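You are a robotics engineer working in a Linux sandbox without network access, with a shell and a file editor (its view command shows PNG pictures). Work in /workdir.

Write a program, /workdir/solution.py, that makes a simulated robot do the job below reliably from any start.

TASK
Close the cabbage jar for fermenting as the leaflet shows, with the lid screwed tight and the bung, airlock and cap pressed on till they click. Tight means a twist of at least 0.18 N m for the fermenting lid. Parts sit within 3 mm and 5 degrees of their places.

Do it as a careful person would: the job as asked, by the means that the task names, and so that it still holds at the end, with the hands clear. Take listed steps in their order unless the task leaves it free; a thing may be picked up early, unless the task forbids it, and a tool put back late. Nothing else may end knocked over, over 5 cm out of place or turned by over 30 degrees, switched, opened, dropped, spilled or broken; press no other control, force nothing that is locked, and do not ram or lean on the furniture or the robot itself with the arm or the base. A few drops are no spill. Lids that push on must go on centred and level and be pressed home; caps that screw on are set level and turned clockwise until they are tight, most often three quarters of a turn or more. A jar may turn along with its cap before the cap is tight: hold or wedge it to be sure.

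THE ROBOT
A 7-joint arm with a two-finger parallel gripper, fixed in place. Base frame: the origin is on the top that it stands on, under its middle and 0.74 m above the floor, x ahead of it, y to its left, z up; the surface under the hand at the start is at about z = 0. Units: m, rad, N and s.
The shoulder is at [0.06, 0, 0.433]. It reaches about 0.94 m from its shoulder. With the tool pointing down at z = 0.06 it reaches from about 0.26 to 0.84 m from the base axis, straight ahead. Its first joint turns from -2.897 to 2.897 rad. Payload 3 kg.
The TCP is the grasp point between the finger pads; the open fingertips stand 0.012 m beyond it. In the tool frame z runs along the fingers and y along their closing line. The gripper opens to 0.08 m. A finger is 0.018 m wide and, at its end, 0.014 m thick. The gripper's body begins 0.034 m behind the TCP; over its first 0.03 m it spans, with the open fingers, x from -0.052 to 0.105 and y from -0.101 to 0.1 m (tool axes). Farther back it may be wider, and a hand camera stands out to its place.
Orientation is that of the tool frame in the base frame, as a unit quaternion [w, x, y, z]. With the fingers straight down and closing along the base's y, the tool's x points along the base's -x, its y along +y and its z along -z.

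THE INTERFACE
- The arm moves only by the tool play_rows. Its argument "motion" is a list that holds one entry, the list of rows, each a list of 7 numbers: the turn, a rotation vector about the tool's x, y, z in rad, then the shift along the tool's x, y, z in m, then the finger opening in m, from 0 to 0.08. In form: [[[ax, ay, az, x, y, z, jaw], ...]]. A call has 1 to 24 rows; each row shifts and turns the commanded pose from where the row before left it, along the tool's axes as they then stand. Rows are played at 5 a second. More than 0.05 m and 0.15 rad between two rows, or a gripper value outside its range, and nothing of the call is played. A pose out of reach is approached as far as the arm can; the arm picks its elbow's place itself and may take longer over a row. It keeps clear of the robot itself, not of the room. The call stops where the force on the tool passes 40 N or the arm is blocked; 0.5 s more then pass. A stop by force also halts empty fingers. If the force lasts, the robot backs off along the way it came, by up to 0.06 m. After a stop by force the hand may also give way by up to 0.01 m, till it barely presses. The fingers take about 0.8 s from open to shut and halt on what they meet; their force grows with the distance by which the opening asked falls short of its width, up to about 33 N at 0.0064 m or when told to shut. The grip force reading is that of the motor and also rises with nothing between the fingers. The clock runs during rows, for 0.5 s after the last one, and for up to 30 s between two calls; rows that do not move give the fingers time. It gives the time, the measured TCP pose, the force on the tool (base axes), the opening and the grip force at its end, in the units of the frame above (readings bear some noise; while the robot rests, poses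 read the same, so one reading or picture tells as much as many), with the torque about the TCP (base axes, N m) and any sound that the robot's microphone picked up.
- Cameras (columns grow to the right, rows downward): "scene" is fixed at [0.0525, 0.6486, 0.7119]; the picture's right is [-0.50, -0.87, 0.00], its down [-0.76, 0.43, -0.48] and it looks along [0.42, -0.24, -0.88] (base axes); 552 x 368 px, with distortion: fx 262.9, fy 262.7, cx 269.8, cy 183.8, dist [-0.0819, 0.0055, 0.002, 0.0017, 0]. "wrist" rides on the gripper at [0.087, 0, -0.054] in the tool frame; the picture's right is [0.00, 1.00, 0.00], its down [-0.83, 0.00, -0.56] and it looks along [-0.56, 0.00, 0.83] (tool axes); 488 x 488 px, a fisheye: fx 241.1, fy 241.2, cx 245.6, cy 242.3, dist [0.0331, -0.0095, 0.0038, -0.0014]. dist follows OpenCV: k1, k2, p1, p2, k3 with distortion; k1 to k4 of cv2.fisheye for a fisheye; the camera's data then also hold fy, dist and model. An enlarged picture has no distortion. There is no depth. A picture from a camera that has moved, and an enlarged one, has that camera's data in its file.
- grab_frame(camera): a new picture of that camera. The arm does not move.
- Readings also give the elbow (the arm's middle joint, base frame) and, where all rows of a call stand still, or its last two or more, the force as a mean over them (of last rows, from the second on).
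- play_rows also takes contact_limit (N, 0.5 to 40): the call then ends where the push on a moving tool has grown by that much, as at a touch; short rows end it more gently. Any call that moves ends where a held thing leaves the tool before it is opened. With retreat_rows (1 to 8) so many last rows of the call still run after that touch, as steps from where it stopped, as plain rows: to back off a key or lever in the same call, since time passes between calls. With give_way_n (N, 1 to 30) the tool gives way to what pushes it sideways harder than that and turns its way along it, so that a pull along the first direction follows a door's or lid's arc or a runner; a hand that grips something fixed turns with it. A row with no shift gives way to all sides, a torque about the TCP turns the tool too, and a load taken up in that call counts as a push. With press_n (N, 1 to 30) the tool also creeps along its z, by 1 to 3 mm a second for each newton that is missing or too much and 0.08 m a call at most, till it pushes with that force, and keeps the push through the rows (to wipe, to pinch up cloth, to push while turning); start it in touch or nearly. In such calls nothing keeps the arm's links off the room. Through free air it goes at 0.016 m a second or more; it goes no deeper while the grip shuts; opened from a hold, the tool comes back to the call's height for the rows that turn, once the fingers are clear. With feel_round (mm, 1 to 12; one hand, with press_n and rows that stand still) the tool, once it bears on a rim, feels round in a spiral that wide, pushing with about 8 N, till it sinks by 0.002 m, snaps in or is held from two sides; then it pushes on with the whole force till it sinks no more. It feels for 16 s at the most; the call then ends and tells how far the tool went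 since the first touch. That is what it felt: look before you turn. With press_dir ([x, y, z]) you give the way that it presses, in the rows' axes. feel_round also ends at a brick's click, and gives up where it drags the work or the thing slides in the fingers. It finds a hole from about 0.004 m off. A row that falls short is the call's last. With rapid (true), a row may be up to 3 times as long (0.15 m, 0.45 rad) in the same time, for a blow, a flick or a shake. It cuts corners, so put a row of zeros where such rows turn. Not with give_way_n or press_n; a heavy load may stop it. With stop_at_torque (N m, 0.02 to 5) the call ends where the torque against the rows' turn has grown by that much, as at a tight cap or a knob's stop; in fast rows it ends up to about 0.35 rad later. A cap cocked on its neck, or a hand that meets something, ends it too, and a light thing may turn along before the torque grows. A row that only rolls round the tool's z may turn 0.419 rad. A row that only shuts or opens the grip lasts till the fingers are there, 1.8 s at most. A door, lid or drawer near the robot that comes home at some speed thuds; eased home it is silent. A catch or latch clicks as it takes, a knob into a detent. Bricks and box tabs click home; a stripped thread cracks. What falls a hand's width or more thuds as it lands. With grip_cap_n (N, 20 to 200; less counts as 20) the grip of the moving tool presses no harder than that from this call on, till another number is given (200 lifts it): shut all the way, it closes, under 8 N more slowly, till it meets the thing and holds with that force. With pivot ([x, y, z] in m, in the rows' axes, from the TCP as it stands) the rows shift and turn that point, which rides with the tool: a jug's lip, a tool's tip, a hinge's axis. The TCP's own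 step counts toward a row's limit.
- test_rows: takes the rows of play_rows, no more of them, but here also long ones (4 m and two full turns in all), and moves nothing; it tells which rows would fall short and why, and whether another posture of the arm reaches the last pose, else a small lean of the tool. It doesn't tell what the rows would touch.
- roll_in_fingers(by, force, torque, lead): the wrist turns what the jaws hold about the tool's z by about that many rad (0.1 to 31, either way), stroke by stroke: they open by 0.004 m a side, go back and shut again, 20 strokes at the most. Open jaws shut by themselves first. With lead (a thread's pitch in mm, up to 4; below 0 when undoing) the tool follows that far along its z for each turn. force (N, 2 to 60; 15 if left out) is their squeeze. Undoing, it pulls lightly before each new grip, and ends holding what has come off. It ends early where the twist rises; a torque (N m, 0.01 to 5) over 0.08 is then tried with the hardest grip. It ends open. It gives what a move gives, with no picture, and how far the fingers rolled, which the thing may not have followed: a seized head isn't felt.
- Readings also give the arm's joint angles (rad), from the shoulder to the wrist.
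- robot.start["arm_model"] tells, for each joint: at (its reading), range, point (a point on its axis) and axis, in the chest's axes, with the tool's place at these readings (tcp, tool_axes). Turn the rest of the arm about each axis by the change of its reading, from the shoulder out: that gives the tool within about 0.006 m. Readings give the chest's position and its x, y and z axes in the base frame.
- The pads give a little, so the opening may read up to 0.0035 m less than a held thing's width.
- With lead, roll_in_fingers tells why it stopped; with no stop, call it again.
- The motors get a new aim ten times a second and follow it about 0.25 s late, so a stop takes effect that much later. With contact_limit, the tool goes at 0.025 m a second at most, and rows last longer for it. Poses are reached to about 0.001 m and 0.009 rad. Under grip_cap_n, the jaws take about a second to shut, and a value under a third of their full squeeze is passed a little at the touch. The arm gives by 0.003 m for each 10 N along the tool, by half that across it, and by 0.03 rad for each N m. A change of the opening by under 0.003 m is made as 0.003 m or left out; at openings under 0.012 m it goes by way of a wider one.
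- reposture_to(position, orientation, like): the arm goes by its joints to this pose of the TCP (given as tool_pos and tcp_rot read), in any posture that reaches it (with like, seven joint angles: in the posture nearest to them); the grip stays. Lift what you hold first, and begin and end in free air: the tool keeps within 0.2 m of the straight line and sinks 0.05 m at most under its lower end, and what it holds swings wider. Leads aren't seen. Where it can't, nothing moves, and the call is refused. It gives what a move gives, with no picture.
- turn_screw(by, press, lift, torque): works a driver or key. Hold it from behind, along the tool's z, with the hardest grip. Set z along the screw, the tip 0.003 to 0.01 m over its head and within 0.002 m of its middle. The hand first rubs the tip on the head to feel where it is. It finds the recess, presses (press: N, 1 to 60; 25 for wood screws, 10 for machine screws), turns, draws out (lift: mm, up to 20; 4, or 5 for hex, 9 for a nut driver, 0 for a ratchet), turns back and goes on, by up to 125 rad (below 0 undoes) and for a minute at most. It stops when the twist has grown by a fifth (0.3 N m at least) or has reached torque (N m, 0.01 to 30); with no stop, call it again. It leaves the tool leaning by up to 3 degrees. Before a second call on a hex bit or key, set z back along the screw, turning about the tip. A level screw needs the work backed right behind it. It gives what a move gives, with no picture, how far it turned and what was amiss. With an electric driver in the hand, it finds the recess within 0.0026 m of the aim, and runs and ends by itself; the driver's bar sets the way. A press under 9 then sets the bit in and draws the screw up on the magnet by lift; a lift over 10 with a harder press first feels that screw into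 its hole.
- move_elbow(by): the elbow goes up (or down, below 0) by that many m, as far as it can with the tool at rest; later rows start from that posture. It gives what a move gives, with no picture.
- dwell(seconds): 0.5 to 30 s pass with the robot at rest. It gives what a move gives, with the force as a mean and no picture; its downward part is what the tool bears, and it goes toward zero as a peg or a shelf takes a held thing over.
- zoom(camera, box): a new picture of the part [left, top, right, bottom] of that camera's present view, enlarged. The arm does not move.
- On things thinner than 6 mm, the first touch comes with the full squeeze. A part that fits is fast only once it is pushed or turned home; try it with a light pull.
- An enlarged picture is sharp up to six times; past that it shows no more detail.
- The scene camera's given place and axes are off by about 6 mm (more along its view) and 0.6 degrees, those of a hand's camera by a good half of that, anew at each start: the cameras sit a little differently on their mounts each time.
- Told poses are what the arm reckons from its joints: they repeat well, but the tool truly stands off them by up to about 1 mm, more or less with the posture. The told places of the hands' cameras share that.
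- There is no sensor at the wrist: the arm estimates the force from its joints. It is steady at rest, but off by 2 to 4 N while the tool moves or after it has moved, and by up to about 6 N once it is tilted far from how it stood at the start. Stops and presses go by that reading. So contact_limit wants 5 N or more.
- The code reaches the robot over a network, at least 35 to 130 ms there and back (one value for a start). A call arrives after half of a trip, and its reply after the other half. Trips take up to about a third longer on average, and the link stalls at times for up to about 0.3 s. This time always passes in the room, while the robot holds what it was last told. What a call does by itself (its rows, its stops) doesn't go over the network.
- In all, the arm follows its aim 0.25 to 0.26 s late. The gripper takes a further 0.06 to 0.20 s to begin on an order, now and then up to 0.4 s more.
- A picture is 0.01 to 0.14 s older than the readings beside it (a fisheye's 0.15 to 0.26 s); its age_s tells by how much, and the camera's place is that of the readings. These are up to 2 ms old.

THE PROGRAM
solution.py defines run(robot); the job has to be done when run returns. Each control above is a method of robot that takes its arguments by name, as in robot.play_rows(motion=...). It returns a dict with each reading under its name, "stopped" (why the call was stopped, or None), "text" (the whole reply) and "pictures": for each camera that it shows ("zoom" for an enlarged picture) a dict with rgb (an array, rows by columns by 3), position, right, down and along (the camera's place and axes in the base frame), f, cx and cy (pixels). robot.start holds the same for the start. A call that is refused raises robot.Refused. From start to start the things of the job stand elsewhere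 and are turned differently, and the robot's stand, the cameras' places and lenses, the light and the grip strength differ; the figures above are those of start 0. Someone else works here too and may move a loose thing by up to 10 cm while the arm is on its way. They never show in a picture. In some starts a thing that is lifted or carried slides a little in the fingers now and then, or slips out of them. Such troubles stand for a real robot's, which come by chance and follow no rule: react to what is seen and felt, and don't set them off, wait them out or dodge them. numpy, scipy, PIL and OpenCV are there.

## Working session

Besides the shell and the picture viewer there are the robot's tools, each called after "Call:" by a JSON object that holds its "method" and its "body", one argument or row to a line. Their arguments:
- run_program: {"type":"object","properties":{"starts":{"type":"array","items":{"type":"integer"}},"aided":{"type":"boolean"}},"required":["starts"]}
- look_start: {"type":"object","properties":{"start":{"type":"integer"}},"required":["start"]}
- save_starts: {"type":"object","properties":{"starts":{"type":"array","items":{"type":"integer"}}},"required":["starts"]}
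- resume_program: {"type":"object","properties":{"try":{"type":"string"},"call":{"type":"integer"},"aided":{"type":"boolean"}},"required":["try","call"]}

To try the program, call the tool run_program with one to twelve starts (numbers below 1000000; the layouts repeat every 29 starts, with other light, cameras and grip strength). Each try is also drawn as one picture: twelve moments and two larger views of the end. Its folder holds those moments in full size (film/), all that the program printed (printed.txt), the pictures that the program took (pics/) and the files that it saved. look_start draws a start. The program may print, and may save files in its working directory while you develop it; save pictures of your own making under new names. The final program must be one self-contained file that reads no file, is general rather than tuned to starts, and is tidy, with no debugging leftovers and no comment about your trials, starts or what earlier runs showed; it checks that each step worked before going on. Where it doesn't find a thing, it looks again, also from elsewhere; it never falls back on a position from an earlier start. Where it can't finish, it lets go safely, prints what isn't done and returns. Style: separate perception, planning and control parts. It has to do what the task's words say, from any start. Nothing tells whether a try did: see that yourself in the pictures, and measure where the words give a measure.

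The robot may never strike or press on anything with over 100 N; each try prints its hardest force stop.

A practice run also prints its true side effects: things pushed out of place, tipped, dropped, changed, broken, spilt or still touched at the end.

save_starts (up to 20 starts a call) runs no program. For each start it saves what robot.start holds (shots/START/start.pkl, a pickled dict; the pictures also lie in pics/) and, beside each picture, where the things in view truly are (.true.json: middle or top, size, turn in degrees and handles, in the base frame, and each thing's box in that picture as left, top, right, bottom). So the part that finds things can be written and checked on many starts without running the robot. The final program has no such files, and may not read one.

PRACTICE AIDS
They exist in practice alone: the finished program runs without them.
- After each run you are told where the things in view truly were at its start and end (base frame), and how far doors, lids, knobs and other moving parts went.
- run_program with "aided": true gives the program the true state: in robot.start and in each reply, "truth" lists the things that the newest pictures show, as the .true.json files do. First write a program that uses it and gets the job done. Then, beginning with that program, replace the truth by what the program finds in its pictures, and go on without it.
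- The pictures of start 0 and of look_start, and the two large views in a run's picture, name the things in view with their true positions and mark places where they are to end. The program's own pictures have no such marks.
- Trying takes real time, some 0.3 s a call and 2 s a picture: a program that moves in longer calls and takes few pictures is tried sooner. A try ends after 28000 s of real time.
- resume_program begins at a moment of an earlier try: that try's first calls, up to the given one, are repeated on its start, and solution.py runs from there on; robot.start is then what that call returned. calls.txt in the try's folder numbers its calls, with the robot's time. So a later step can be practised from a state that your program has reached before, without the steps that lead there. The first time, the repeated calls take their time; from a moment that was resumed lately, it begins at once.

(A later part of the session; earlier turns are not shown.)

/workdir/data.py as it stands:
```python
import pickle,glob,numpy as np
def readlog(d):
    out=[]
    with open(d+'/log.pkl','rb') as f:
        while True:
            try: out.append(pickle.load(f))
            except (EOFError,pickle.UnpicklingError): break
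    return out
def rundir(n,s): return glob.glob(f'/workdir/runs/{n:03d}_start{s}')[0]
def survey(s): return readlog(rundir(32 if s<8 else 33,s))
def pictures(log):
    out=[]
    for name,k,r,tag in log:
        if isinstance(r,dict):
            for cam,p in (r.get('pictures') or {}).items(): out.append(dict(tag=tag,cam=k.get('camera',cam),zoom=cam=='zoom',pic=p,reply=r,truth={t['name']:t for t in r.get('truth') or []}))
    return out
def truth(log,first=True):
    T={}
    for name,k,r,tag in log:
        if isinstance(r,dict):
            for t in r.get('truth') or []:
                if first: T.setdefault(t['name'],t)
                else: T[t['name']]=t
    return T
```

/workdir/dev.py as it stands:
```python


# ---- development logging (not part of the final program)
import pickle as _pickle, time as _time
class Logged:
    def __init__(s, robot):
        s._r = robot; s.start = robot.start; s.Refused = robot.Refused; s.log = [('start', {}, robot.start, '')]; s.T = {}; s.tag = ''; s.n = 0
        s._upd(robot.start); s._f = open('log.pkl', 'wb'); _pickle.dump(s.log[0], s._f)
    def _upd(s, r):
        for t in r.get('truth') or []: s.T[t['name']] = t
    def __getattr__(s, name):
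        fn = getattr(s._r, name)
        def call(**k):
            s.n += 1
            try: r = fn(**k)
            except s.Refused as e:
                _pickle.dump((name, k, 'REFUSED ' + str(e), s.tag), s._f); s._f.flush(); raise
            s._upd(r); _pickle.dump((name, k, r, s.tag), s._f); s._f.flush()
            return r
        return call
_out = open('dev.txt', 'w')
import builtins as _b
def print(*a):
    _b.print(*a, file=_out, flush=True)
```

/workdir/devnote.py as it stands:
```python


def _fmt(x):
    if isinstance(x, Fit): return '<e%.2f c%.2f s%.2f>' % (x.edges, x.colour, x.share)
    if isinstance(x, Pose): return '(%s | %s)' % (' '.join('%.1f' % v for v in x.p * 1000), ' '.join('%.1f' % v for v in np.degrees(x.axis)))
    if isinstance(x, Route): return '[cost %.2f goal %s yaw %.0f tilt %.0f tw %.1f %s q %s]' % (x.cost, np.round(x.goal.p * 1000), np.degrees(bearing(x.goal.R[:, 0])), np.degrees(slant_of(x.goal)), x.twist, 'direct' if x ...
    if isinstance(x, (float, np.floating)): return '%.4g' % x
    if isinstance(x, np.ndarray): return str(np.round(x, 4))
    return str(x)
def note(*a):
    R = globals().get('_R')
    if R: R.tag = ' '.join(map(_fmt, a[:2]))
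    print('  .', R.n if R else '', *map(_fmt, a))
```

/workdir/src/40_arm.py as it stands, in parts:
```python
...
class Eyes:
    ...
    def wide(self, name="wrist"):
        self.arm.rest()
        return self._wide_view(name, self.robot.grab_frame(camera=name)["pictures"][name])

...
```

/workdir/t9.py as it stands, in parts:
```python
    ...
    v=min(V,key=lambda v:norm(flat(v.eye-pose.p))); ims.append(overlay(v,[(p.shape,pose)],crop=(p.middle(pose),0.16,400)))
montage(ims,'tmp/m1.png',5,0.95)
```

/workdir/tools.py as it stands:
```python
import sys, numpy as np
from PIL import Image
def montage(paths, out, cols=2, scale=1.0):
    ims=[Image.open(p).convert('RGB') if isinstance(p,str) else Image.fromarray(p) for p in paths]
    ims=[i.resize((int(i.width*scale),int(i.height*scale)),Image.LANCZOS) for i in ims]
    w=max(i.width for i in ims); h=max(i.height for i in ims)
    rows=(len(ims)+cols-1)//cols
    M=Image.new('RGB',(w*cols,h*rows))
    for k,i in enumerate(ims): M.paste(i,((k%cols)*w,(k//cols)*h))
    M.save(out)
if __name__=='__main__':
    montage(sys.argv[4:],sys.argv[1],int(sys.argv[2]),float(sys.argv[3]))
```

```bash
cd /workdir; cut -c1-230 runs/034_start13/dev.txt; cat > sh.py <<'E'
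# usage: sh.py RUN START call[,call..] [scale] : montage of the pictures taken at these calls (or 'z' for all zooms, 'w' all wide)
import sys,cv2,numpy as np
from data import *
from tools import montage
log=readlog(rundir(int(sys.argv[1]),sys.argv[2])); ims=[]; sel=sys.argv[3]
lo,hi=(map(int,sel[1:].split('-')) if sel[0] in 'zwa' and len(sel)>1 else (0,9999))
for i,(n,k,r,tag) in enumerate(log):
    if isinstance(r,dict) and r.get('pictures') and ((sel[0] in 'za' and n=='zoom' or sel[0] in 'wa' and n=='grab_frame') and lo<=i<=hi or str(i) in sel.split(',')):
        im=list(r['pictures'].values())[0]['rgb'].copy(); cv2.putText(im,str(i),(5,25),0,0.9,(255,255,255),4); cv2.putText(im,str(i),(5,25),0,0.9,(0,0,0),2); ims.append(im)
sc=float(sys.argv[4]) if len(sys.argv)>4 else 0.7
montage(ims,'tmp/m1.png',min(len(ims),int(1900/(ims[0].shape[1]*sc))),sc)
E
python sh.py 34 13 z
```

```text
  . 0 route [cost 0.42 goal [474.  70. 400.] yaw -170 tilt 13 tw 0.0 direct q [ 0.2 -0.2 -0.   2.4 -0.   1.2 -0. ]]
  . 3 route [cost 0.42 goal [ 580. -180.  400.] yaw 161 tilt 13 tw 0.0 direct q [-0.3  0.2 -0.   1.9 -0.   1.3 -0. ]]
  . 6 route [cost 0.42 goal [-198. -331.  400.] yaw 52 tilt 13 tw 0.0 direct q [-2.2 -0.2 -0.   2.4 -0.   1.2 -0. ]]
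  . 10 route [cost 0.42 goal [  55. -420.  400.] yaw 89 tilt 13 tw 0.0 direct q [-1.6 -0.2 -0.   2.4 -0.   1.2 -0. ]]
  . 13 route [cost 0.42 goal [ 310. -338.  400.] yaw 127 tilt 13 tw 0.0 direct q [-0.9 -0.2 -0.   2.4 -0.   1.2 -0. ]]
  . 16 route [cost 0.47 goal [ 363. -250.  343.] yaw -135 tilt 0 tw 0.0 direct q [-0.7 -0.3 -0.   2.7 -0.   0.8 -1.5]]
  . 19 route [cost 0.47 goal [ 363. -250.  343.] yaw 135 tilt 0 tw 0.0 direct q [-0.7 -0.3 -0.   2.7 -0.   0.8  0.1]]
  . 22 route [cost 0.47 goal [ 363. -250.  343.] yaw 45 tilt 0 tw 0.0 direct q [-0.7 -0.3 -0.   2.7 -0.   0.8  1.7]]
  . 25 holder (360.0 -255.2 0.4 | 0.0 0.0 57.3) [ 0.0024  0.0004  0.0044 -0.0025 -0.0004 -0.0013]
  . 25 ===== follower disc
  . 25 route [cost 0.90 goal [ 486. -355.   41.] yaw 105 tilt 0 tw 0.0 direct q [-0.7  0.1 -0.   2.2  0.   0.9  0.6]]
  . 33 close look follower disc <e0.34 c0.61 s1.00>
  . 33 correction 0.003722 0 0.02729
  . 37 gripped follower disc 0.0114 42.8 [-0.0003  0.0001  0.    ]
follower disc: the hand did not get where it was sent (stopped in row 4: the held thing left the tool; the commanded pose is now the measured one)
  . 40 route [cost 0.47 goal [ 360. -255.  343.] yaw -135 tilt 0 tw 0.0 direct q [-0.7 -0.3 -0.   2.7 -0.   0.8 -1.5]]
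  . 43 route [cost 0.47 goal [ 360. -255.  343.] yaw 45 tilt 0 tw 0.0 direct q [-0.7 -0.3 -0.   2.7 -0.   0.8  1.7]]
  . 46 on jar follower disc <e0.15 c0.00 s1.00> (1.4 1.0 -0.8 | -0.1 0.1 57.3)
  . 46 on jar, wider follower disc <e0.29 c0.00 s0.98> (-4.4 -4.3 61.4 | 1.9 2.1 57.2)
  . 46 route [cost 0.42 goal [ 382. -269.  400.] yaw 140 tilt 13 tw 0.0 direct q [-0.7 -0.2 -0.   2.4 -0.   1.2 -0. ]]
  . 49 route [cost 0.79 goal [ 494. -351.   41.] yaw 105 tilt 0 tw 0.0 direct q [-0.7  0.1 -0.   2.1  0.   0.9  0.6]]
  . 57 close look follower disc <e0.55 c0.58 s1.00>
  . 57 correction 0.002525 0 0.03568
  . 61 gripped follower disc 0.011 42.8 [-0.0003 -0.0007 -0.0002]
  . 63 route [cost 0.51 goal [ 360. -255.  136.] yaw -60 tilt 0 tw 0.0 direct q [-0.7 -0.4 -0.   2.6 -0.   0.9 -2.8]]
  . 69 in hand follower disc <e0.82 c0.77 s0.75> (2.4 -0.0 37.5 | 1.1 -0.1 -57.3) (0.0 0.0 41.0 | 0.0 0.0 -57.3)
  . 72 at mouth [-0.      0.0004  0.0553] 0.009134
  . 73 lowered [0.0008 0.0002 0.0039] [0.4, 1.6, -1.3] False
  . 76 route [cost 0.47 goal [ 360. -255.  343.] yaw -135 tilt 0 tw 0.0 direct q [-0.7 -0.3 -0.   2.7 -0.   0.8 -1.5]]
  . 79 route [cost 0.47 goal [ 360. -255.  343.] yaw 45 tilt 0 tw 0.0 direct q [-0.7 -0.3 -0.   2.7 -0.   0.8  1.7]]
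  . 82 on jar follower disc <e0.58 c0.87 s1.00> (-1.3 2.3 0.5 | 0.3 0.5 57.3)
  . 82 ===== weight
  . 82 route [cost 0.68 goal [ 778. -138.   42.] yaw -120 tilt 0 tw 0.0 direct q [-0.2  0.7  0.   1.3  0.   1.1 -1.2]]
  . 91 close look weight <e0.39 c0.66 s1.00>
  . 91 correction 0.001207 0 0.05
  . 95 gripped weight 0.0266 43.2 [-0.0003 -0.0002  0.0001]
  . 97 route [cost 0.52 goal [ 359. -252.  143.] yaw -60 tilt 0 tw 0.0 direct q [-0.7 -0.4 -0.   2.7 -0.   0.9 -2.8]]
  . 104 in hand weight <e0.97 c0.55 s0.79> (2.9 -0.1 39.4 | 0.2 -0.2 -57.3) (0.0 0.0 42.0 | 0.0 0.0 -57.3)
  . 107 at mouth [ 0.0005 -0.0001  0.0501] 0.00678
  . 108 lowered [ 0.0004 -0.0011  0.028 ] [2.7, -3.3, -1.9] False
  . 109 lowered [-0.0008  0.0009  0.003 ] [0.4, -1.3, -3.4] False
  . 112 route [cost 0.47 goal [ 360. -255.  343.] yaw -135 tilt 0 tw 0.0 direct q [-0.7 -0.3 -0.   2.7 -0.   0.8 -1.5]]
  . 115 route [cost 0.47 goal [ 360. -255.  343.] yaw 45 tilt 0 tw 0.0 direct q [-0.7 -0.3 -0.   2.7 -0.   0.8  1.7]]
  . 118 on jar weight <e0.63 c0.77 s1.00> (-2.7 2.4 0.6 | 0.0 1.2 57.3)
weight: the weight does not sit right
weight: the hand finds no clear way
weight: the hand finds no clear way
weight: the hand finds no clear way
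weight: the hand finds no clear way
Stopped: the weight could not be put on. Not done: weight, rim seal, lid, bung, airlock, bell, cap.
```

View /workdir/tmp/m1.png

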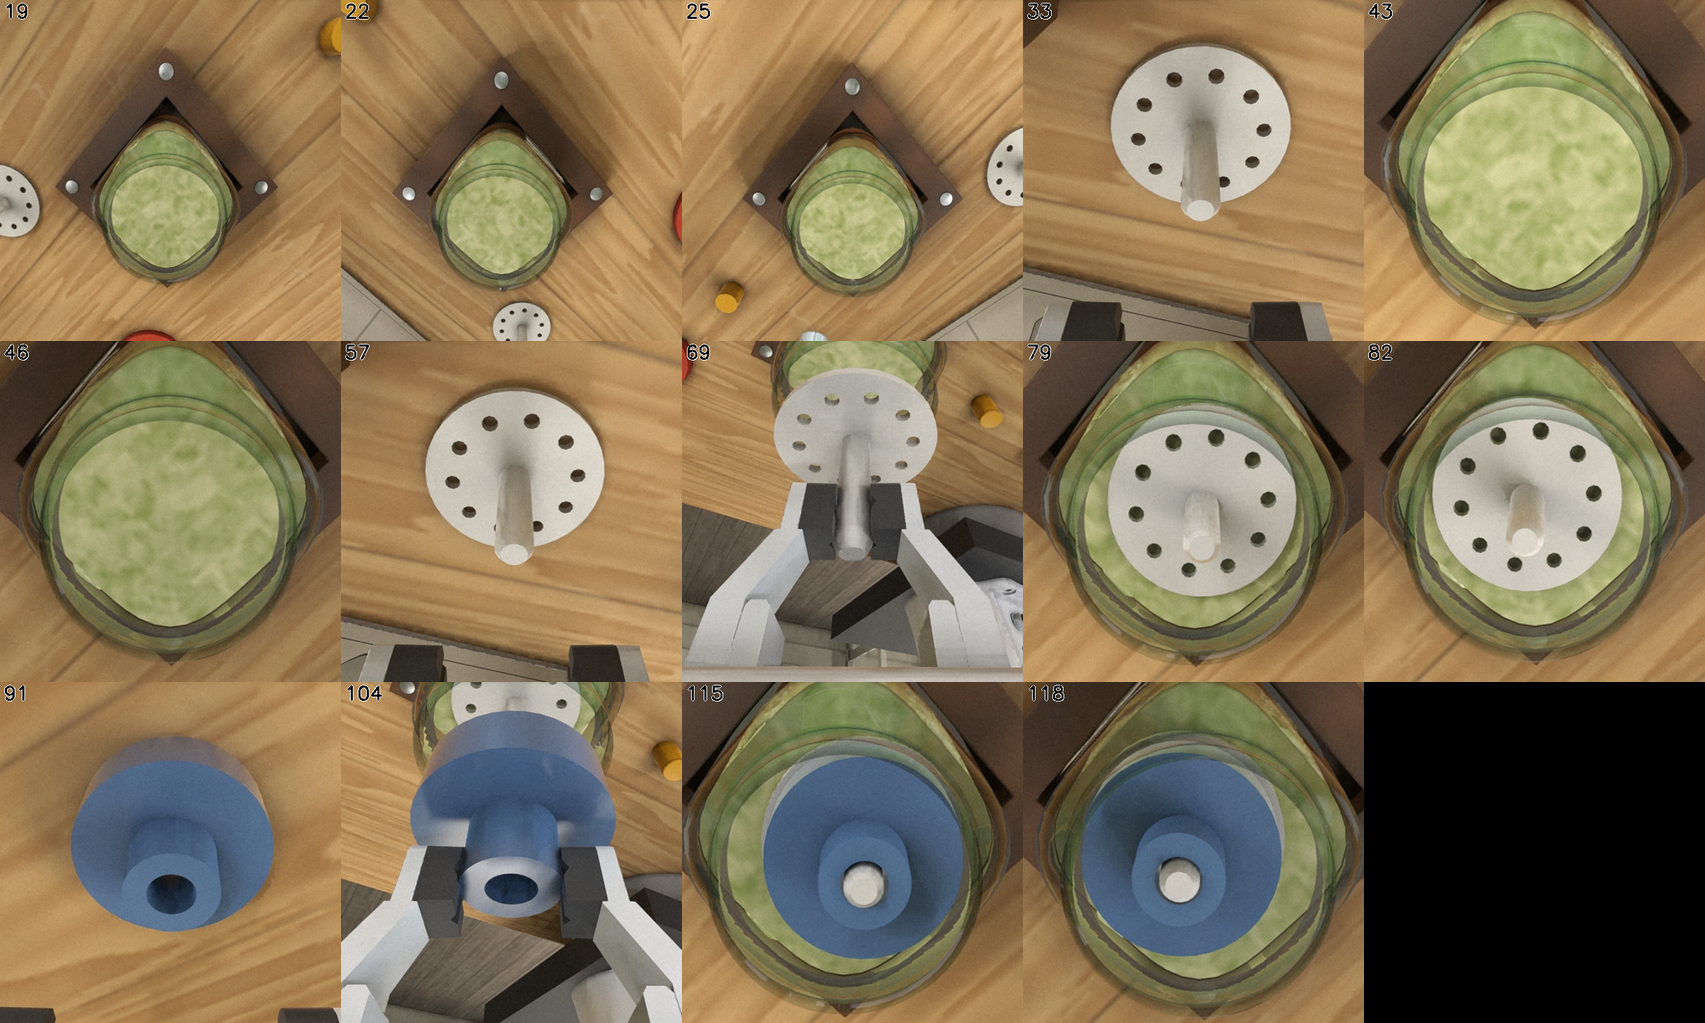

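```bash
cd /workdir; ls; wc -l src/*; cat build.sh; cat src/00_head.py src/10_things.py
```

```text
body.py
build.sh
collect.py
colstat.py
data.py
dev.py
dev.txt
devnote.py
devrun.py
dv.py
kin0.py
lib0.py
meas.py
meas2.py
meas3.py
pics
prof.py
runs
sh.py
shots
show.py
solution.py
src
start0
t1.py
t10.py
t11.py
t12.py
t2.py
t3.py
t4.py
t5.py
t6.py
t7.py
t8.py
t9.py
tmp
tools.py
top.py
  121 src/00_head.py
  208 src/10_things.py
  320 src/20_see.py
  255 src/21_find.py
   96 src/30_kin.py
  264 src/31_plan.py
  141 src/40_arm.py
  333 src/50_job.py
 1738 total
#!/bin/bash
cd /workdir
if [ "$1" = final ]; then python strip.py > solution.py; else cat src/*.py dev.py devnote.py $1 devrun.py > solution.py; fi
python -c "import solution"
"""Close the cabbage jar for fermenting, in the order of the leaflet.

Sections: shared geometry, perception, planning, control, and the job itself.
Lengths are in metres unless they pass through mm(); poses are in the base frame.
"""
import copy
import functools
import itertools
import re
from dataclasses import dataclass, replace

import cv2
import numpy as np
from scipy import ndimage
from scipy.optimize import least_squares
from scipy.spatial.transform import Rotation

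# ======================================================================================
# Shared geometry
# ======================================================================================

X, Y, Z = np.eye(3)


class Trouble(Exception):
    """A step did not work out; the message says what was seen or felt."""


def mm(*values):
    return np.squeeze(np.array(values, float)) / 1000.0


def norm(v):
    return np.linalg.norm(v, axis=-1)


def unit(v):
    return v / np.maximum(norm(v), 1e-12)[..., None]


def flat(v):
    return np.asarray(v, float) * (1, 1, 0)


def heading(angle):
    return np.stack([np.cos(angle), np.sin(angle), np.zeros_like(angle, float)], -1)


def bearing(v):
    return np.arctan2(v[..., 1], v[..., 0])


def wrap(angle):
    return (angle + np.pi) % (2 * np.pi) - np.pi


def turn(vector):
    return Rotation.from_rotvec(vector).as_matrix()


def turn_vector(matrix):
    return Rotation.from_matrix(matrix).as_rotvec()


def turn_between(a, b):
    """The shortest turn that takes the unit vector a to the unit vector b."""
    axis = np.cross(a, b)
    if norm(axis) < 1e-9:
        axis = np.cross(a, X if abs(a[0]) < 0.9 else Y)
    return turn(unit(axis) * np.arccos(np.clip(a @ b, -1, 1)))


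def hand_down(yaw, tilt=0.0):
    """Tool axes with the camera side towards yaw; a positive tilt lifts the camera."""
    x = heading(yaw)
    return np.stack([x, np.cross(-Z, x), -Z], 1) @ turn(Y * tilt)


class Pose:
    """A place and a set of axes (the columns of R)."""

    def __init__(self, p=(0, 0, 0), R=None):
        self.p = np.array(p, float)
        self.R = np.eye(3) if R is None else np.array(R, float)

    def __matmul__(self, other):
        if isinstance(other, Pose):
            return Pose(self.p + self.R @ other.p, self.R @ other.R)
        return np.asarray(other) @ self.R.T + self.p

    def __add__(self, shift):
        return Pose(self.p + shift, self.R)

    @property
    def axis(self):
        return self.R[:, 2]

    @property
    def lean(self):
        return np.arccos(np.clip(self.R[2, 2], -1, 1))

    def inverse(self):
        return Pose(-self.p @ self.R, self.R.T)

    def local(self, points):
        return (points - self.p) @ self.R

    def at_height(self, z):
        return Pose((self.p[0], self.p[1], z), self.R)

    def turned(self, vector, about=None):
        """This pose after a turn (base axes) about a point, by default its own place."""
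        about = self.p if about is None else about
        return Pose(about + turn(vector) @ (self.p - about), turn(vector) @ self.R)

    def towards(self, other, share):
        return Pose(self.p + share * (other.p - self.p),
                    self.R @ turn(share * turn_vector(self.R.T @ other.R)))

    def gap(self, other):
        return norm(other.p - self.p), norm(turn_vector(self.R.T @ other.R))


class Box:
    def __init__(self, low, high, pose=None):
        low, high = np.array(low, float), np.array(high, float)
        self.half = (high - low) / 2
        self.pose = (pose or Pose()) @ Pose((high + low) / 2)

    def moved(self, pose):
        return Box(-self.half, self.half, pose @ self.pose)

    def distance(self, points):
        excess = abs(self.pose.local(points)) - self.half
        return norm(np.maximum(excess, 0)) + np.minimum(excess.max(-1), 0)

    def hides(self, points, eye):
        """Whether the way from each point to the eye passes through this solid's box."""
        start = self.pose.local(points)
        way = self.pose.local(eye) - start + 1e-12
        a, b = (-self.half - start) / way, (self.half - start) / way
        return np.maximum(np.minimum(a, b).max(-1), 0) < np.minimum(np.maximum(a, b).min(-1), 1)

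    def skin(self, spacing):
        """Points all over the surface."""
        ticks = [np.linspace(-h, h, int(np.ceil(2 * h / spacing)) + 1) for h in self.half]
        points = np.stack(np.meshgrid(*ticks), -1).reshape(-1, 3)
        return self.pose @ points[(abs(points) >= self.half - 1e-9).any(1)]


class Tube(Box):
    """A cylinder along z, solid or with a bore."""

    def __init__(self, bottom, top, radius, bore=0.0, pose=None):
        super().__init__((-radius, -radius, bottom), (radius, radius, top), pose)
        self.radius, self.bore = radius, bore

    def moved(self, pose):
        return Tube(-self.half[2], self.half[2], self.radius, self.bore, pose @ self.pose)

    def distance(self, points):
        local = self.pose.local(points)
        r = norm(local[..., :2])
        across = np.maximum(r - self.radius, self.bore - r if self.bore else -np.inf)
        along = abs(local[..., 2]) - self.half[2]
        return (np.hypot(np.maximum(across, 0), np.maximum(along, 0))
                + np.minimum(np.maximum(across, along), 0))

    def skin(self, spacing):
        count = max(6, int(np.ceil(2 * np.pi * self.radius / spacing)))
        ring = self.radius * heading(np.arange(count) * 2 * np.pi / count)
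        heights = np.linspace(-1, 1, int(np.ceil(2 * self.half[2] / spacing)) + 1) * self.half[2]
        return self.pose @ np.concatenate([ring + z * Z for z in heights])


def distance(solids, points):
    nearest = np.full(np.shape(points)[:-1], np.inf)
    for solid in solids:
        nearest = np.minimum(nearest, solid.distance(points))
    return nearest


def circle(radius, z, centre=(0, 0)):
    """Points and tangents of a level circle, given in mm."""
    angles = np.linspace(0, 2 * np.pi, int(np.clip(2.5 * radius, 24, 72)), endpoint=False)
    return mm(*centre, z) + mm(radius) * heading(angles), heading(angles + np.pi / 2)


def polygon(*corners, count=16):
    """Points and tangents along a closed polygon, given in mm."""
    corners = mm(*corners)
    sides = np.roll(corners, -1, 0) - corners
    shares = np.linspace(0.08, 0.92, count)[None, :, None]
    points = corners[:, None] + shares * sides[:, None]
    return points.reshape(-1, 3), np.repeat(unit(sides), count, 0)


def rectangle(half_x, half_y, z, x=0.0, count=16):
    return polygon(*[(x + i * half_x, j * half_y, z)
                     for i, j in ((1, 1), (-1, 1), (-1, -1), (1, -1))], count=count)


@dataclass(eq=False)
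class Shape:
    """A rigid thing: its solids, the lines that show on it, and its colour.

    The colour is a range for log(R/G), log(B/G) and log(G), each less the table top's value.
    """
    solids: list
    lines: list
    colour: tuple = None

    def at(self, pose):
        return [solid.moved(pose) for solid in self.solids]

    @property
    def size(self):
        return max(norm(points).max() for points, _ in self.lines)


def turned_shape(sections, rims, colour):
    """A round thing from sections (bottom, top, radius, bore) and rims (radius, z), in mm."""
    return Shape([Tube(*mm(*section)) for section in sections],
                 [circle(*rim) for rim in rims], colour)


WOOD = ((-0.10, 0.10), (-0.20, 0.16), (-1.0, 0.7))
KRAUT = ((-0.42, -0.15), (-0.15, 0.22), (-0.4, 0.8))
SHADOW = ((-0.3, 0.5), (-0.4, 0.6), (-4.0, -0.85))

HOLDER = Shape(
    [Box(mm(-70, -70, 0), mm(70, 70, 30))],
    [rectangle(70, 70, 30)]
    + [circle(5.5, 30.5, centre) for centre in itertools.product((-60, 60), repeat=2)],
    ((-0.12, 0.35), (0.05, 0.5), (-2.2, -0.45)))
GLASS = Shape([Box(mm(-47, -47, 10), mm(47, 47, 118)), Tube(*mm(118, 148, 43, 36.5))], [])
BLOCK = Shape(
    [Box(mm(-65, -30, 0), mm(65, 30, 22))],
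    [rectangle(65, 30, 22), rectangle(7.5, 7.5, 22, -35, 5), rectangle(5, 5, 22, 35, 5)])
LEAFLET = Shape(
    [Box(mm(-210, 0, 0), mm(210, 2, 282), Pose(R=turn(Z * side)) @ Pose(mm(0, -96.5, 0), turn(-X * 0.349)))
     for side in (0, np.pi)],
    [polygon((-210, -96.5, 0), (210, -96.5, 0), (210, 0, 265), (-210, 0, 265), count=24)],
    ((-0.30, -0.10), (0.18, 0.48), (-0.9, 0.7)))


@dataclass(eq=False)
class Part:
    """A part of the kit. Its frame sits in the middle of its foot, z along its axis."""
    name: str
    shape: Shape
    seat: float            # height of its foot in the closed jar
    mouth: float           # height of its foot where it first meets what it goes on
    grip: float            # how far above its foot the TCP takes it
    floor: float           # the fingertips stay higher above its foot than this
    width: float           # what the fingers close on
    squeeze: float         # opening asked for while it is held
    offset: float = 0.0    # from its axis to the place where it is gripped
    play: float = 0.004    # before it is made fast, it may stand this high above its seat
    drop: float = 0.0      # it is let go this far above its seat
    ease: float = 0.01     # and the fingers then open by this much
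    base: "Part" = None    # the part that it is centred on, if that is not the jar itself
    slant: float = 0.0     # the hand's best tilt while it puts the part on
    twist: tuple = (0.0,)  # how far the hand should be free to turn it there, best first

    @property
    def radius(self):
        return max(solid.radius for solid in self.shape.solids)

    @property
    def height(self):
        return max(solid.pose.p[2] + solid.half[2] for solid in self.shape.solids)

    def middle(self, pose):
        return pose @ (Z * self.height / 2)


DISC = Part("follower disc", turned_shape(
    [(0, 3.3, 34), (3.3, 47, 6), (47, 49, 4.5)], [(34, 0), (34, 3.3), (4.1, 49)],
    ((-0.29, -0.13), (0.24, 0.48), (-0.3, 0.9))),
    *mm(95, 148, 41, 12, 12, 0))
WEIGHT = Part("weight", turned_shape(
    [(0, 20, 32, 7), (20, 40, 14, 7)], [(32, 0), (32, 20), (14, 40), (7, 40)],
    ((-0.72, -0.28), (0.46, 0.80), (-1.3, 0.3))),
    *mm(98.5, 148, 42, 22, 28, 0), drop=0.002, ease=0.004, base=DISC)
SEAL = Part("rim seal", turned_shape(
    [(0, 11, 43, 34)], [(43, 0), (43, 11), (34, 0), (34, 11)],
    ((0.25, 1.4), (-0.35, 0.35), (-1.8, 0.3))),
    *mm(140, 148, 16, 3, 9, 0, 38.5))
LID = Part("lid", turned_shape(
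    [(0, 25, 47.5), (25, 42, 21.5, 8)], [(47.5, 0), (47.5, 25), (8.8, 42)],
    ((-1.0, -0.42), (-0.05, 0.40), (-1.5, 0.3))),
    *mm(130, 151, 40.5, 27, 44, 0), play=0.0105, twist=(2.5, 1.5, 0.9))
BUNG = Part("bung", turned_shape(
    [(0, 9.4, 7.5, 4.7), (9.4, 21.4, 12.5, 4.7)], [(7.5, 0), (12.5, 9.4), (12.5, 21.4), (6, 21.4)],
    ((-0.45, 0.02), (0.08, 0.75), (-4.0, -0.7))),
    *mm(162.6, 172, 25, 12, 25, 21.5), base=LID, twist=(1.8, 0.9))
AIRLOCK = Part("airlock", turned_shape(
    [(0, 17, 4.5), (17, 21, 7.5), (21, 25, 12), (25, 28, 15.5), (28, 79, 17)],
    [(17, 28), (17, 52), (17, 79), (15, 79), (3.5, 0)],
    ((-0.48, -0.22), (0.30, 0.62), (-0.35, 0.9))),
    *mm(167, 184, 59, 30, 34, 28), base=BUNG, slant=-0.8)
BELL = Part("bell", turned_shape(
    [(0, 31, 11.5)], [(11.5, 0), (11.5, 30.5)],
    ((-0.08, 0.4), (-3.5, -0.25), (-1.5, 0.8))),
    *mm(202, 246, 33, 20, 23, 17), drop=0.026, base=AIRLOCK)
CAP = Part("cap", turned_shape(
    [(0, 15, 20)], [(20, 0), (20, 14.5)],
    ((-1.3, -0.38), (0.74, 1.5), (-1.5, 0.4))),
    *mm(235, 246, 15, 2, 40, 33), base=AIRLOCK)
PARTS = (DISC, WEIGHT, SEAL, LID, BUNG, AIRLOCK, BELL, CAP)

PEDESTAL = [Box(mm(-95, -90, 100), mm(130, 90, 240)), Tube(*mm(100, 480, 75), pose=Pose(mm(60, 0, 0)))]
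STAND = PEDESTAL + [Box(mm(-195, -125, 75), mm(143, 220, 100)), Tube(*mm(100, 900, 30), pose=Pose(mm(-150, 170, 0)))]
CAMERA_PLACE = mm(87, 0, -54)
HAND_BODY = [Box(mm(-32, -101, -100), mm(32, 101, -34)),
             Box(mm(-52, -22, -100), mm(-20, 22, -45)),
             Box(mm(30, -12, -112), mm(80, 12, -66)),
             Box(mm(68, -22, -92), mm(116, 22, -40)),
             Box(mm(-24, -92, -142), mm(24, 92, -100)),
             Tube(*mm(-160, -100, 46))]


def fingers(opening):
    """The two fingers, in the tool frame; they widen towards the hand."""
    steps = ((-9, 12, 0, 14, 9), (-18, -9, 2, 22, 10), (-34, -18, 6, 33, 11))
    return [Box(mm(-half, inner, bottom), mm(half, outer, top),
                Pose(side * Y * opening / 2, turn(Z * np.pi * (side < 0))))
            for side in (1, -1) for bottom, top, inner, outer, half in steps]
```

```bash
cd /workdir; cat src/20_see.py
```

```text
# ======================================================================================
# Perception
# ======================================================================================

class Camera:
    """What this start has taught about a camera: its mounting error and its colour cast."""

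    def __init__(self):
        self.error = np.zeros(6)
        self.wood_seen = []

    @property
    def wood(self):
        return np.median(self.wood_seen, 0) if self.wood_seen else np.array([0.24, -0.45, 4.95])


class View:
    """A picture with its geometry. hand lists the robot's own solids in front of it."""

    def __init__(self, picture, camera, hand=()):
        self.camera, self.hand = camera, list(hand)
        axes = np.transpose([picture["right"], picture["down"], picture["along"]])
        self.told = Pose(picture["position"], Rotation.from_matrix(axes).as_matrix())
        self.focal = np.array([picture["f"], picture.get("fy", picture["f"])], float)
        self.centre = np.array([picture["cx"], picture["cy"]], float)
        self.fisheye = picture.get("model") == "fisheye"
        self.dist = np.array(picture.get("dist", np.zeros(5)), float)
        self.rgb = np.ascontiguousarray(picture["rgb"], np.uint8)
        self.size = np.array(self.rgb.shape[1::-1])
        red, green, blue = np.moveaxis(np.log(cv2.GaussianBlur(
            self.rgb.astype(np.float32), (0, 0), 0.6) + 6), 2, 0)
        self.tint = np.stack([red - green, blue - green, green], -1)
        self.cache = {}

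    def learn_wood(self):
        woody = ((self.tint > (0.12, -0.9, 4.0)) & (self.tint < (0.5, -0.22, 6.0))).all(-1)
        if woody.mean() > 0.05:
            self.camera.wood_seen.append(np.median(self.tint[woody], 0))

    def pose(self, error=None):
        error = self.camera.error if error is None else error
        return self.told @ Pose(error[:3], turn(error[3:]))

    @property
    def eye(self):
        return self.pose().p

    def pixel_size(self, point):
        """The length at a point that one pixel spans."""
        return norm(point - self.eye) / self.focal[0]

    def project(self, points, error=None):
        """Pixel coordinates; far outside the picture for points that the lens cannot see."""
        local = self.pose(error).local(points)
        across = np.maximum(norm(local[..., :2]), 1e-9)
        angle = np.arctan2(across, local[..., 2])
        if self.fisheye:
            bent = angle * np.polyval([*self.dist[::-1], 1], angle ** 2)
            plane = local[..., :2] * (bent / across)[..., None]
        else:
            plane = local[..., :2] / np.maximum(local[..., 2:], 1e-6)
            if self.dist.any():
                k1, k2, p1, p2, k3 = self.dist
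                r2 = (plane ** 2).sum(-1, keepdims=True)
                plane = (plane * (1 + r2 * (k1 + r2 * (k2 + r2 * k3)) + 2 * (plane @ (p2, p1))[..., None])
                         + r2 * (p2, p1))
        return np.where((angle < 1.06)[..., None], plane * self.focal + self.centre, -1e4)

    def at_height(self, pixels, z):
        """The points at height z that the pixels look at (NaN above the horizon)."""
        plane = ((np.reshape(pixels, (-1, 2)) - self.centre) / self.focal)[:, None]
        undistort = cv2.fisheye.undistortPoints if self.fisheye else cv2.undistortPoints
        plane = undistort(plane, np.eye(3), self.dist)[:, 0]
        pose = self.pose()
        rays = np.c_[plane, np.ones(len(plane))] @ pose.R.T
        length = np.where(rays[:, 2] < -0.05, (z - pose.p[2]) / np.minimum(rays[:, 2], -0.05), np.nan)
        return pose.p + rays * length[:, None]

    def contains(self, pixels, border=2):
        return ((pixels >= border) & (pixels <= self.size - 1 - border)).all(-1)

    def shows(self, points, screens=()):
        """Whether the points are in the picture, and behind neither the hand nor a screen."""
        shown, eye = self.contains(self.project(points)), self.eye
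        for solid in [*self.hand, *screens]:
            shown &= ~solid.hides(points, eye)
        return shown

    def _cached(self, key, make):
        if key not in self.cache:
            self.cache[key] = make()
        return self.cache[key]

    def likeness(self, colour, blur=0):
        """How well each pixel matches a colour range, 0 to 1."""
        def make():
            if blur:
                return cv2.GaussianBlur(self.likeness(colour), (0, 0), blur)
            low, high = np.transpose(colour) + self.camera.wood
            depth = np.minimum(self.tint - low, high - self.tint) / (0.06, 0.08, 0.25)
            return np.clip(depth + 0.5, 0, 1).min(-1).astype(np.float32)
        return self._cached((colour, blur), make)

    @property
    def lab(self):
        return self._cached("lab", lambda: cv2.GaussianBlur(
            cv2.cvtColor(self.rgb, cv2.COLOR_RGB2LAB) * np.float32([0.6, 1, 1]), (0, 0), 0.8))

    def edge_field(self, blur):
        """Saturated structure tensor (xx, xy, yy), spread out so that near misses score."""
        def make():
            if blur:
                return cv2.GaussianBlur(self.edge_field(0), (0, 0), blur) * np.float32(np.sqrt(blur))
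            gx, gy = (cv2.Sobel(self.lab, -1, *order, scale=1 / 8) for order in ((1, 0), (0, 1)))
            tensor = np.stack([(a * b).sum(-1) for a, b in ((gx, gx), (gx, gy), (gy, gy))], -1)
            return tensor / (tensor[..., :1] + tensor[..., 2:] + 16)
        return self._cached(("edges", blur), make)

    def find_edges(self, pixels, normals, reach):
        """Offset along each normal to the best edge within reach, and that edge's contrast."""
        ticks = np.arange(-reach - 1.5, reach + 1.51, 0.5)
        line = pixels[:, None] + ticks[None, :, None] * normals[:, None]
        side = (normals[:, ::-1] * (1, -1))[:, None]
        profile = sum(sample(self.lab, line + k * side) for k in (-1.5, 0, 1.5)) / 3
        step = norm(profile[:, 4:] - profile[:, :-4])
        before, here, after, ticks = step[:, :-2], step[:, 1:-1], step[:, 2:], ticks[3:-3]
        merit = (np.minimum(here, 20) * ((here >= before) & (here > after))
                 * np.exp(-0.5 * (ticks / (0.7 * reach)) ** 2))
        pick = np.arange(len(pixels)), merit.argmax(1)
        a, b, c = before[pick], here[pick], after[pick]
        offset = ticks[pick[1]] + 0.25 * (a - c) / np.minimum(a - 2 * b + c, -1e-6)
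        found = merit[pick] > 0
        return np.where(found, offset, 0), np.where(found, b, 0)


def sample(image, pixels):
    """Bilinear lookup for any array of pixel coordinates; zero outside the picture."""
    points = np.reshape(pixels, (-1, 2)).astype(np.float32)
    padded = np.resize(points, (len(points) // 1024 + 1, 1024, 2))
    values = cv2.remap(image, padded, None, cv2.INTER_LINEAR).reshape(-1, *image.shape[2:])
    return values[:len(points)].reshape(*np.shape(pixels)[:-1], *image.shape[2:])


class Outline:
    """The points of a shape's edges that a view shows, in the shape's own frame."""

    def __init__(self, view, shape, pose, screens=()):
        eye = pose.local(view.eye)
        lines = shape.lines + [line for solid in shape.solids for line in self._flanks(solid, eye)]
        points, tangents = (np.concatenate(column) for column in zip(*lines))
        sight = unit(eye - points)
        across = unit(np.cross(tangents, sight))
        way = np.linspace(0, 2, 81)[None, 1:, None] ** 2 * shape.size / 2 * sight[:, None]
        open_to_eye = distance(shape.solids, points[:, None] + way).min(1) > -3e-4
        through = np.concatenate([way, -way], 1)
        covered = [distance(shape.solids, (points + side * 0.0015 * across)[:, None] + through).min(1) < 0
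                   for side in (1, -1)]
        across[covered[0]] *= -1
        border = covered[0] != covered[1]
        keep = open_to_eye & view.shows(pose @ points, screens)
        self.share = keep.sum() / max(open_to_eye.sum(), 1)
        self.view, self.colour, self.points, self.border = view, shape.colour, points[keep], border[keep]
        self.pixels = view.project(pose @ self.points)
        along = unit(view.project(pose @ (points + 1e-4 * tangents)[keep]) - self.pixels)
        outward = view.project(pose @ (points + 1e-4 * across)[keep]) - self.pixels
        self.normals = along[:, ::-1] * (1, -1)
        self.normals *= np.where((self.normals * outward).sum(1) < 0, -1, 1)[:, None]

    @staticmethod
    def _flanks(solid, eye):
        if not isinstance(solid, Tube) or solid.half[2] < 0.0035 or norm(eye[:2]) < 1.05 * solid.radius:
            return []
        heights = np.linspace(-0.8, 0.8, int(solid.half[2] / 0.001))[:, None] * solid.half[2] * Z
        spread = np.arccos(solid.radius / norm(eye[:2]))
        return [(solid.pose @ (solid.radius * heading(bearing(eye) + side * spread) + heights),
                 np.tile(Z, (len(heights), 1))) for side in (1, -1)]

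    def edge_score(self, pixels, blur):
        nx, ny = self.normals.T
        weights = np.stack([nx * nx, 2 * nx * ny, ny * ny], -1)
        return (sample(self.view.edge_field(blur), pixels) * weights).sum(-1).mean(-1)

    def colour_score(self, pixels, blur, depth):
        """The shape's colour just inside its border, less that just outside."""
        if self.colour is None or not self.border.any():
            return np.zeros(pixels.shape[:-2])
        likeness, pixels = self.view.likeness(self.colour, blur), pixels[..., self.border, :]
        step = depth * self.normals[self.border]
        return (sample(likeness, pixels - step) - sample(likeness, pixels + step)).mean(-1)


@dataclass
class Fit:
    pose: Pose
    pixel: float           # size of a pixel at the shape
    edges: float = 0.0     # share of the outline that lies on an edge in the picture
    colour: float = 0.0    # contrast of the shape's colour across its border
    share: float = 0.0     # share of the outline that nothing hides

    @property
    def score(self):
        return (self.edges + self.colour) / 2


class Matcher:
    """Fits a shape to one or more views, starting from a guess.

    spread gives the guess's uncertainty as three shifts and three turns, in the given axes and
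    about the given pivot; a zero holds that freedom fixed.
    """

    def __init__(self, views, shape, guess, spread, axes=None, pivot=None, screens=()):
        self.views, self.shape, self.screens = views, shape, screens
        self.frame = Pose(guess.p if pivot is None else pivot, axes)
        self.guess = self.frame.inverse() @ guess
        self.spread = np.array(spread, float)
        self.pixel = views[0].pixel_size(guess.p)
        self.state, self.merit = np.zeros(6), 0.0

    @property
    def pose(self):
        change = self.state * self.spread
        return self.frame @ Pose(change[:3], turn(change[3:])) @ self.guess

    def _outlines(self):
        outlines = (Outline(view, self.shape, self.pose, self.screens) for view in self.views)
        return [outline for outline in outlines if len(outline.points) > 10]

    def _pixels(self, outline, states):
        change = states * self.spread
        points = (self.guess @ outline.points) @ turn(change[:, 3:]).transpose(0, 2, 1)
        return outline.view.project(self.frame @ (points + change[:, None, :3]))

    def _likeness(self, outline, states, blur):
        pixels = self._pixels(outline, states)
        return outline.edge_score(pixels, blur) + outline.colour_score(pixels, blur, 1.5 * blur)

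    def _misses(self, outline, reach):
        """For each outline point: how it moves with the state, its nearest edge, and the contrast."""
        pixels = self._pixels(outline, self.state + np.r_[np.zeros((1, 6)), 0.01 * np.eye(6)])
        slopes = ((pixels[1:] - pixels[0]) * outline.normals).sum(-1).T / 0.01
        return slopes, *outline.view.find_edges(pixels[0], outline.normals, np.ceil(reach))

    def search(self):
        """Random search from coarse to fine, on colour and edges."""
        stride = self.spread * np.repeat((1, self.shape.size / 2), 3) / self.pixel
        random, reach, outlines = np.random.default_rng(0), stride.max(), self._outlines()
        count = min(60 * 2 ** np.count_nonzero(stride > 0.2 * reach), 700)
        while reach > 0.7 and outlines:
            blur = 2 ** int(np.clip(np.log2(reach / 2), 0, 3))
            states = random.normal(size=(count, 6)) * np.minimum(1, reach / np.maximum(stride, 1e-9))
            states = self.state + states * (stride > 0) * (np.arange(count) > 0)[:, None]
            score = np.mean([self._likeness(outline, states, blur) for outline in outlines], 0)
            score -= 0.006 * (states ** 2).sum(1)
            self.state, self.merit = states[score.argmax()], score.max()
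            reach /= 2.2
        return self

    def refine(self):
        """Robust least squares on the distances to the nearest edges."""
        slack = max(0.6, 1.5e-4 / self.pixel)
        for reach in (5 * slack, 3 * slack):
            outlines = self._outlines()
            for _ in range(3 if outlines else 0):
                misses = [self._misses(outline, reach) for outline in outlines]
                slopes, offset, contrast = map(np.concatenate, zip(*misses))
                step = np.zeros(6)
                for _ in range(3):
                    weight = np.clip(contrast / 8, 0, 1) / (1 + ((offset - slopes @ step) / slack) ** 2)
                    weighted = slopes.T * weight * 40 / len(weight) / slack ** 2
                    step = np.linalg.solve(weighted @ slopes + np.eye(6), weighted @ offset - self.state)
                self.state = self.state + step
        return self

    def result(self):
        slack, ratings = max(1.0, 4e-4 / self.pixel), []
        for outline in self._outlines():
            offset, contrast = outline.view.find_edges(outline.pixels, outline.normals, np.ceil(2 * slack))
            ratings.append(((np.clip(contrast / 3 - 0.7, 0, 1) * (abs(offset) <= slack)).mean(),
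                            outline.colour_score(outline.pixels, 0, max(1.5, 0.001 / self.pixel)), outline.share))
        return Fit(self.pose, self.pixel, *(np.mean(ratings, 0) if ratings else ()))


def match(*args, **options):
    return Matcher(*args, **options).search().refine().result()


def on_table(shift, turn_spread=0.0):
    """The spread of something that can only slide and turn on the table."""
    return (shift, shift, 0, 0, 0, turn_spread)


def blobs(view, colour, z, area, wood_around=0.3):
    """Patches of a colour that have about the given area, if they lie at height z, and wood
    around them. Gives each one's place and the heading of its longest extent."""
    mask = cv2.morphologyEx((view.likeness(colour) > 0.5).astype(np.uint8), cv2.MORPH_CLOSE, np.ones((3, 3)))
    count, labels, stats, centres = cv2.connectedComponentsWithStats(mask)
    found = []
    for label, place in zip(range(1, count), view.at_height(centres, z)[1:]):
        if not norm(flat(place)) < 1.15:
            continue
        pixel = view.pixel_size(place)
        if stats[label, 4] < 8 or not 0.15 < stats[label, 4] * pixel ** 2 / area < 4:
            continue
        if not view.shows(place):
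            continue
        rows, columns = np.nonzero(labels == label)
        pixels = np.c_[columns, rows].astype(np.float32)
        hull = cv2.convexHull(pixels)[:, 0]
        around = hull + unit(hull - centres[label]) * max(3, 0.008 / pixel)
        around = np.linspace(around, np.roll(around, 1, 0), 4).reshape(-1, 2)
        if sample(view.likeness(WOOD), around).mean() < wood_around:
            continue
        points = view.at_height(pixels[::len(pixels) // 300 + 1], z)
        if np.isfinite(points).all():
            direction = np.linalg.eigh(np.cov(points.T))[1][:, -1]
            found.append((view.at_height((hull.min(0) + hull.max(0)) / 2, z)[0], bearing(direction)))
    return found
```

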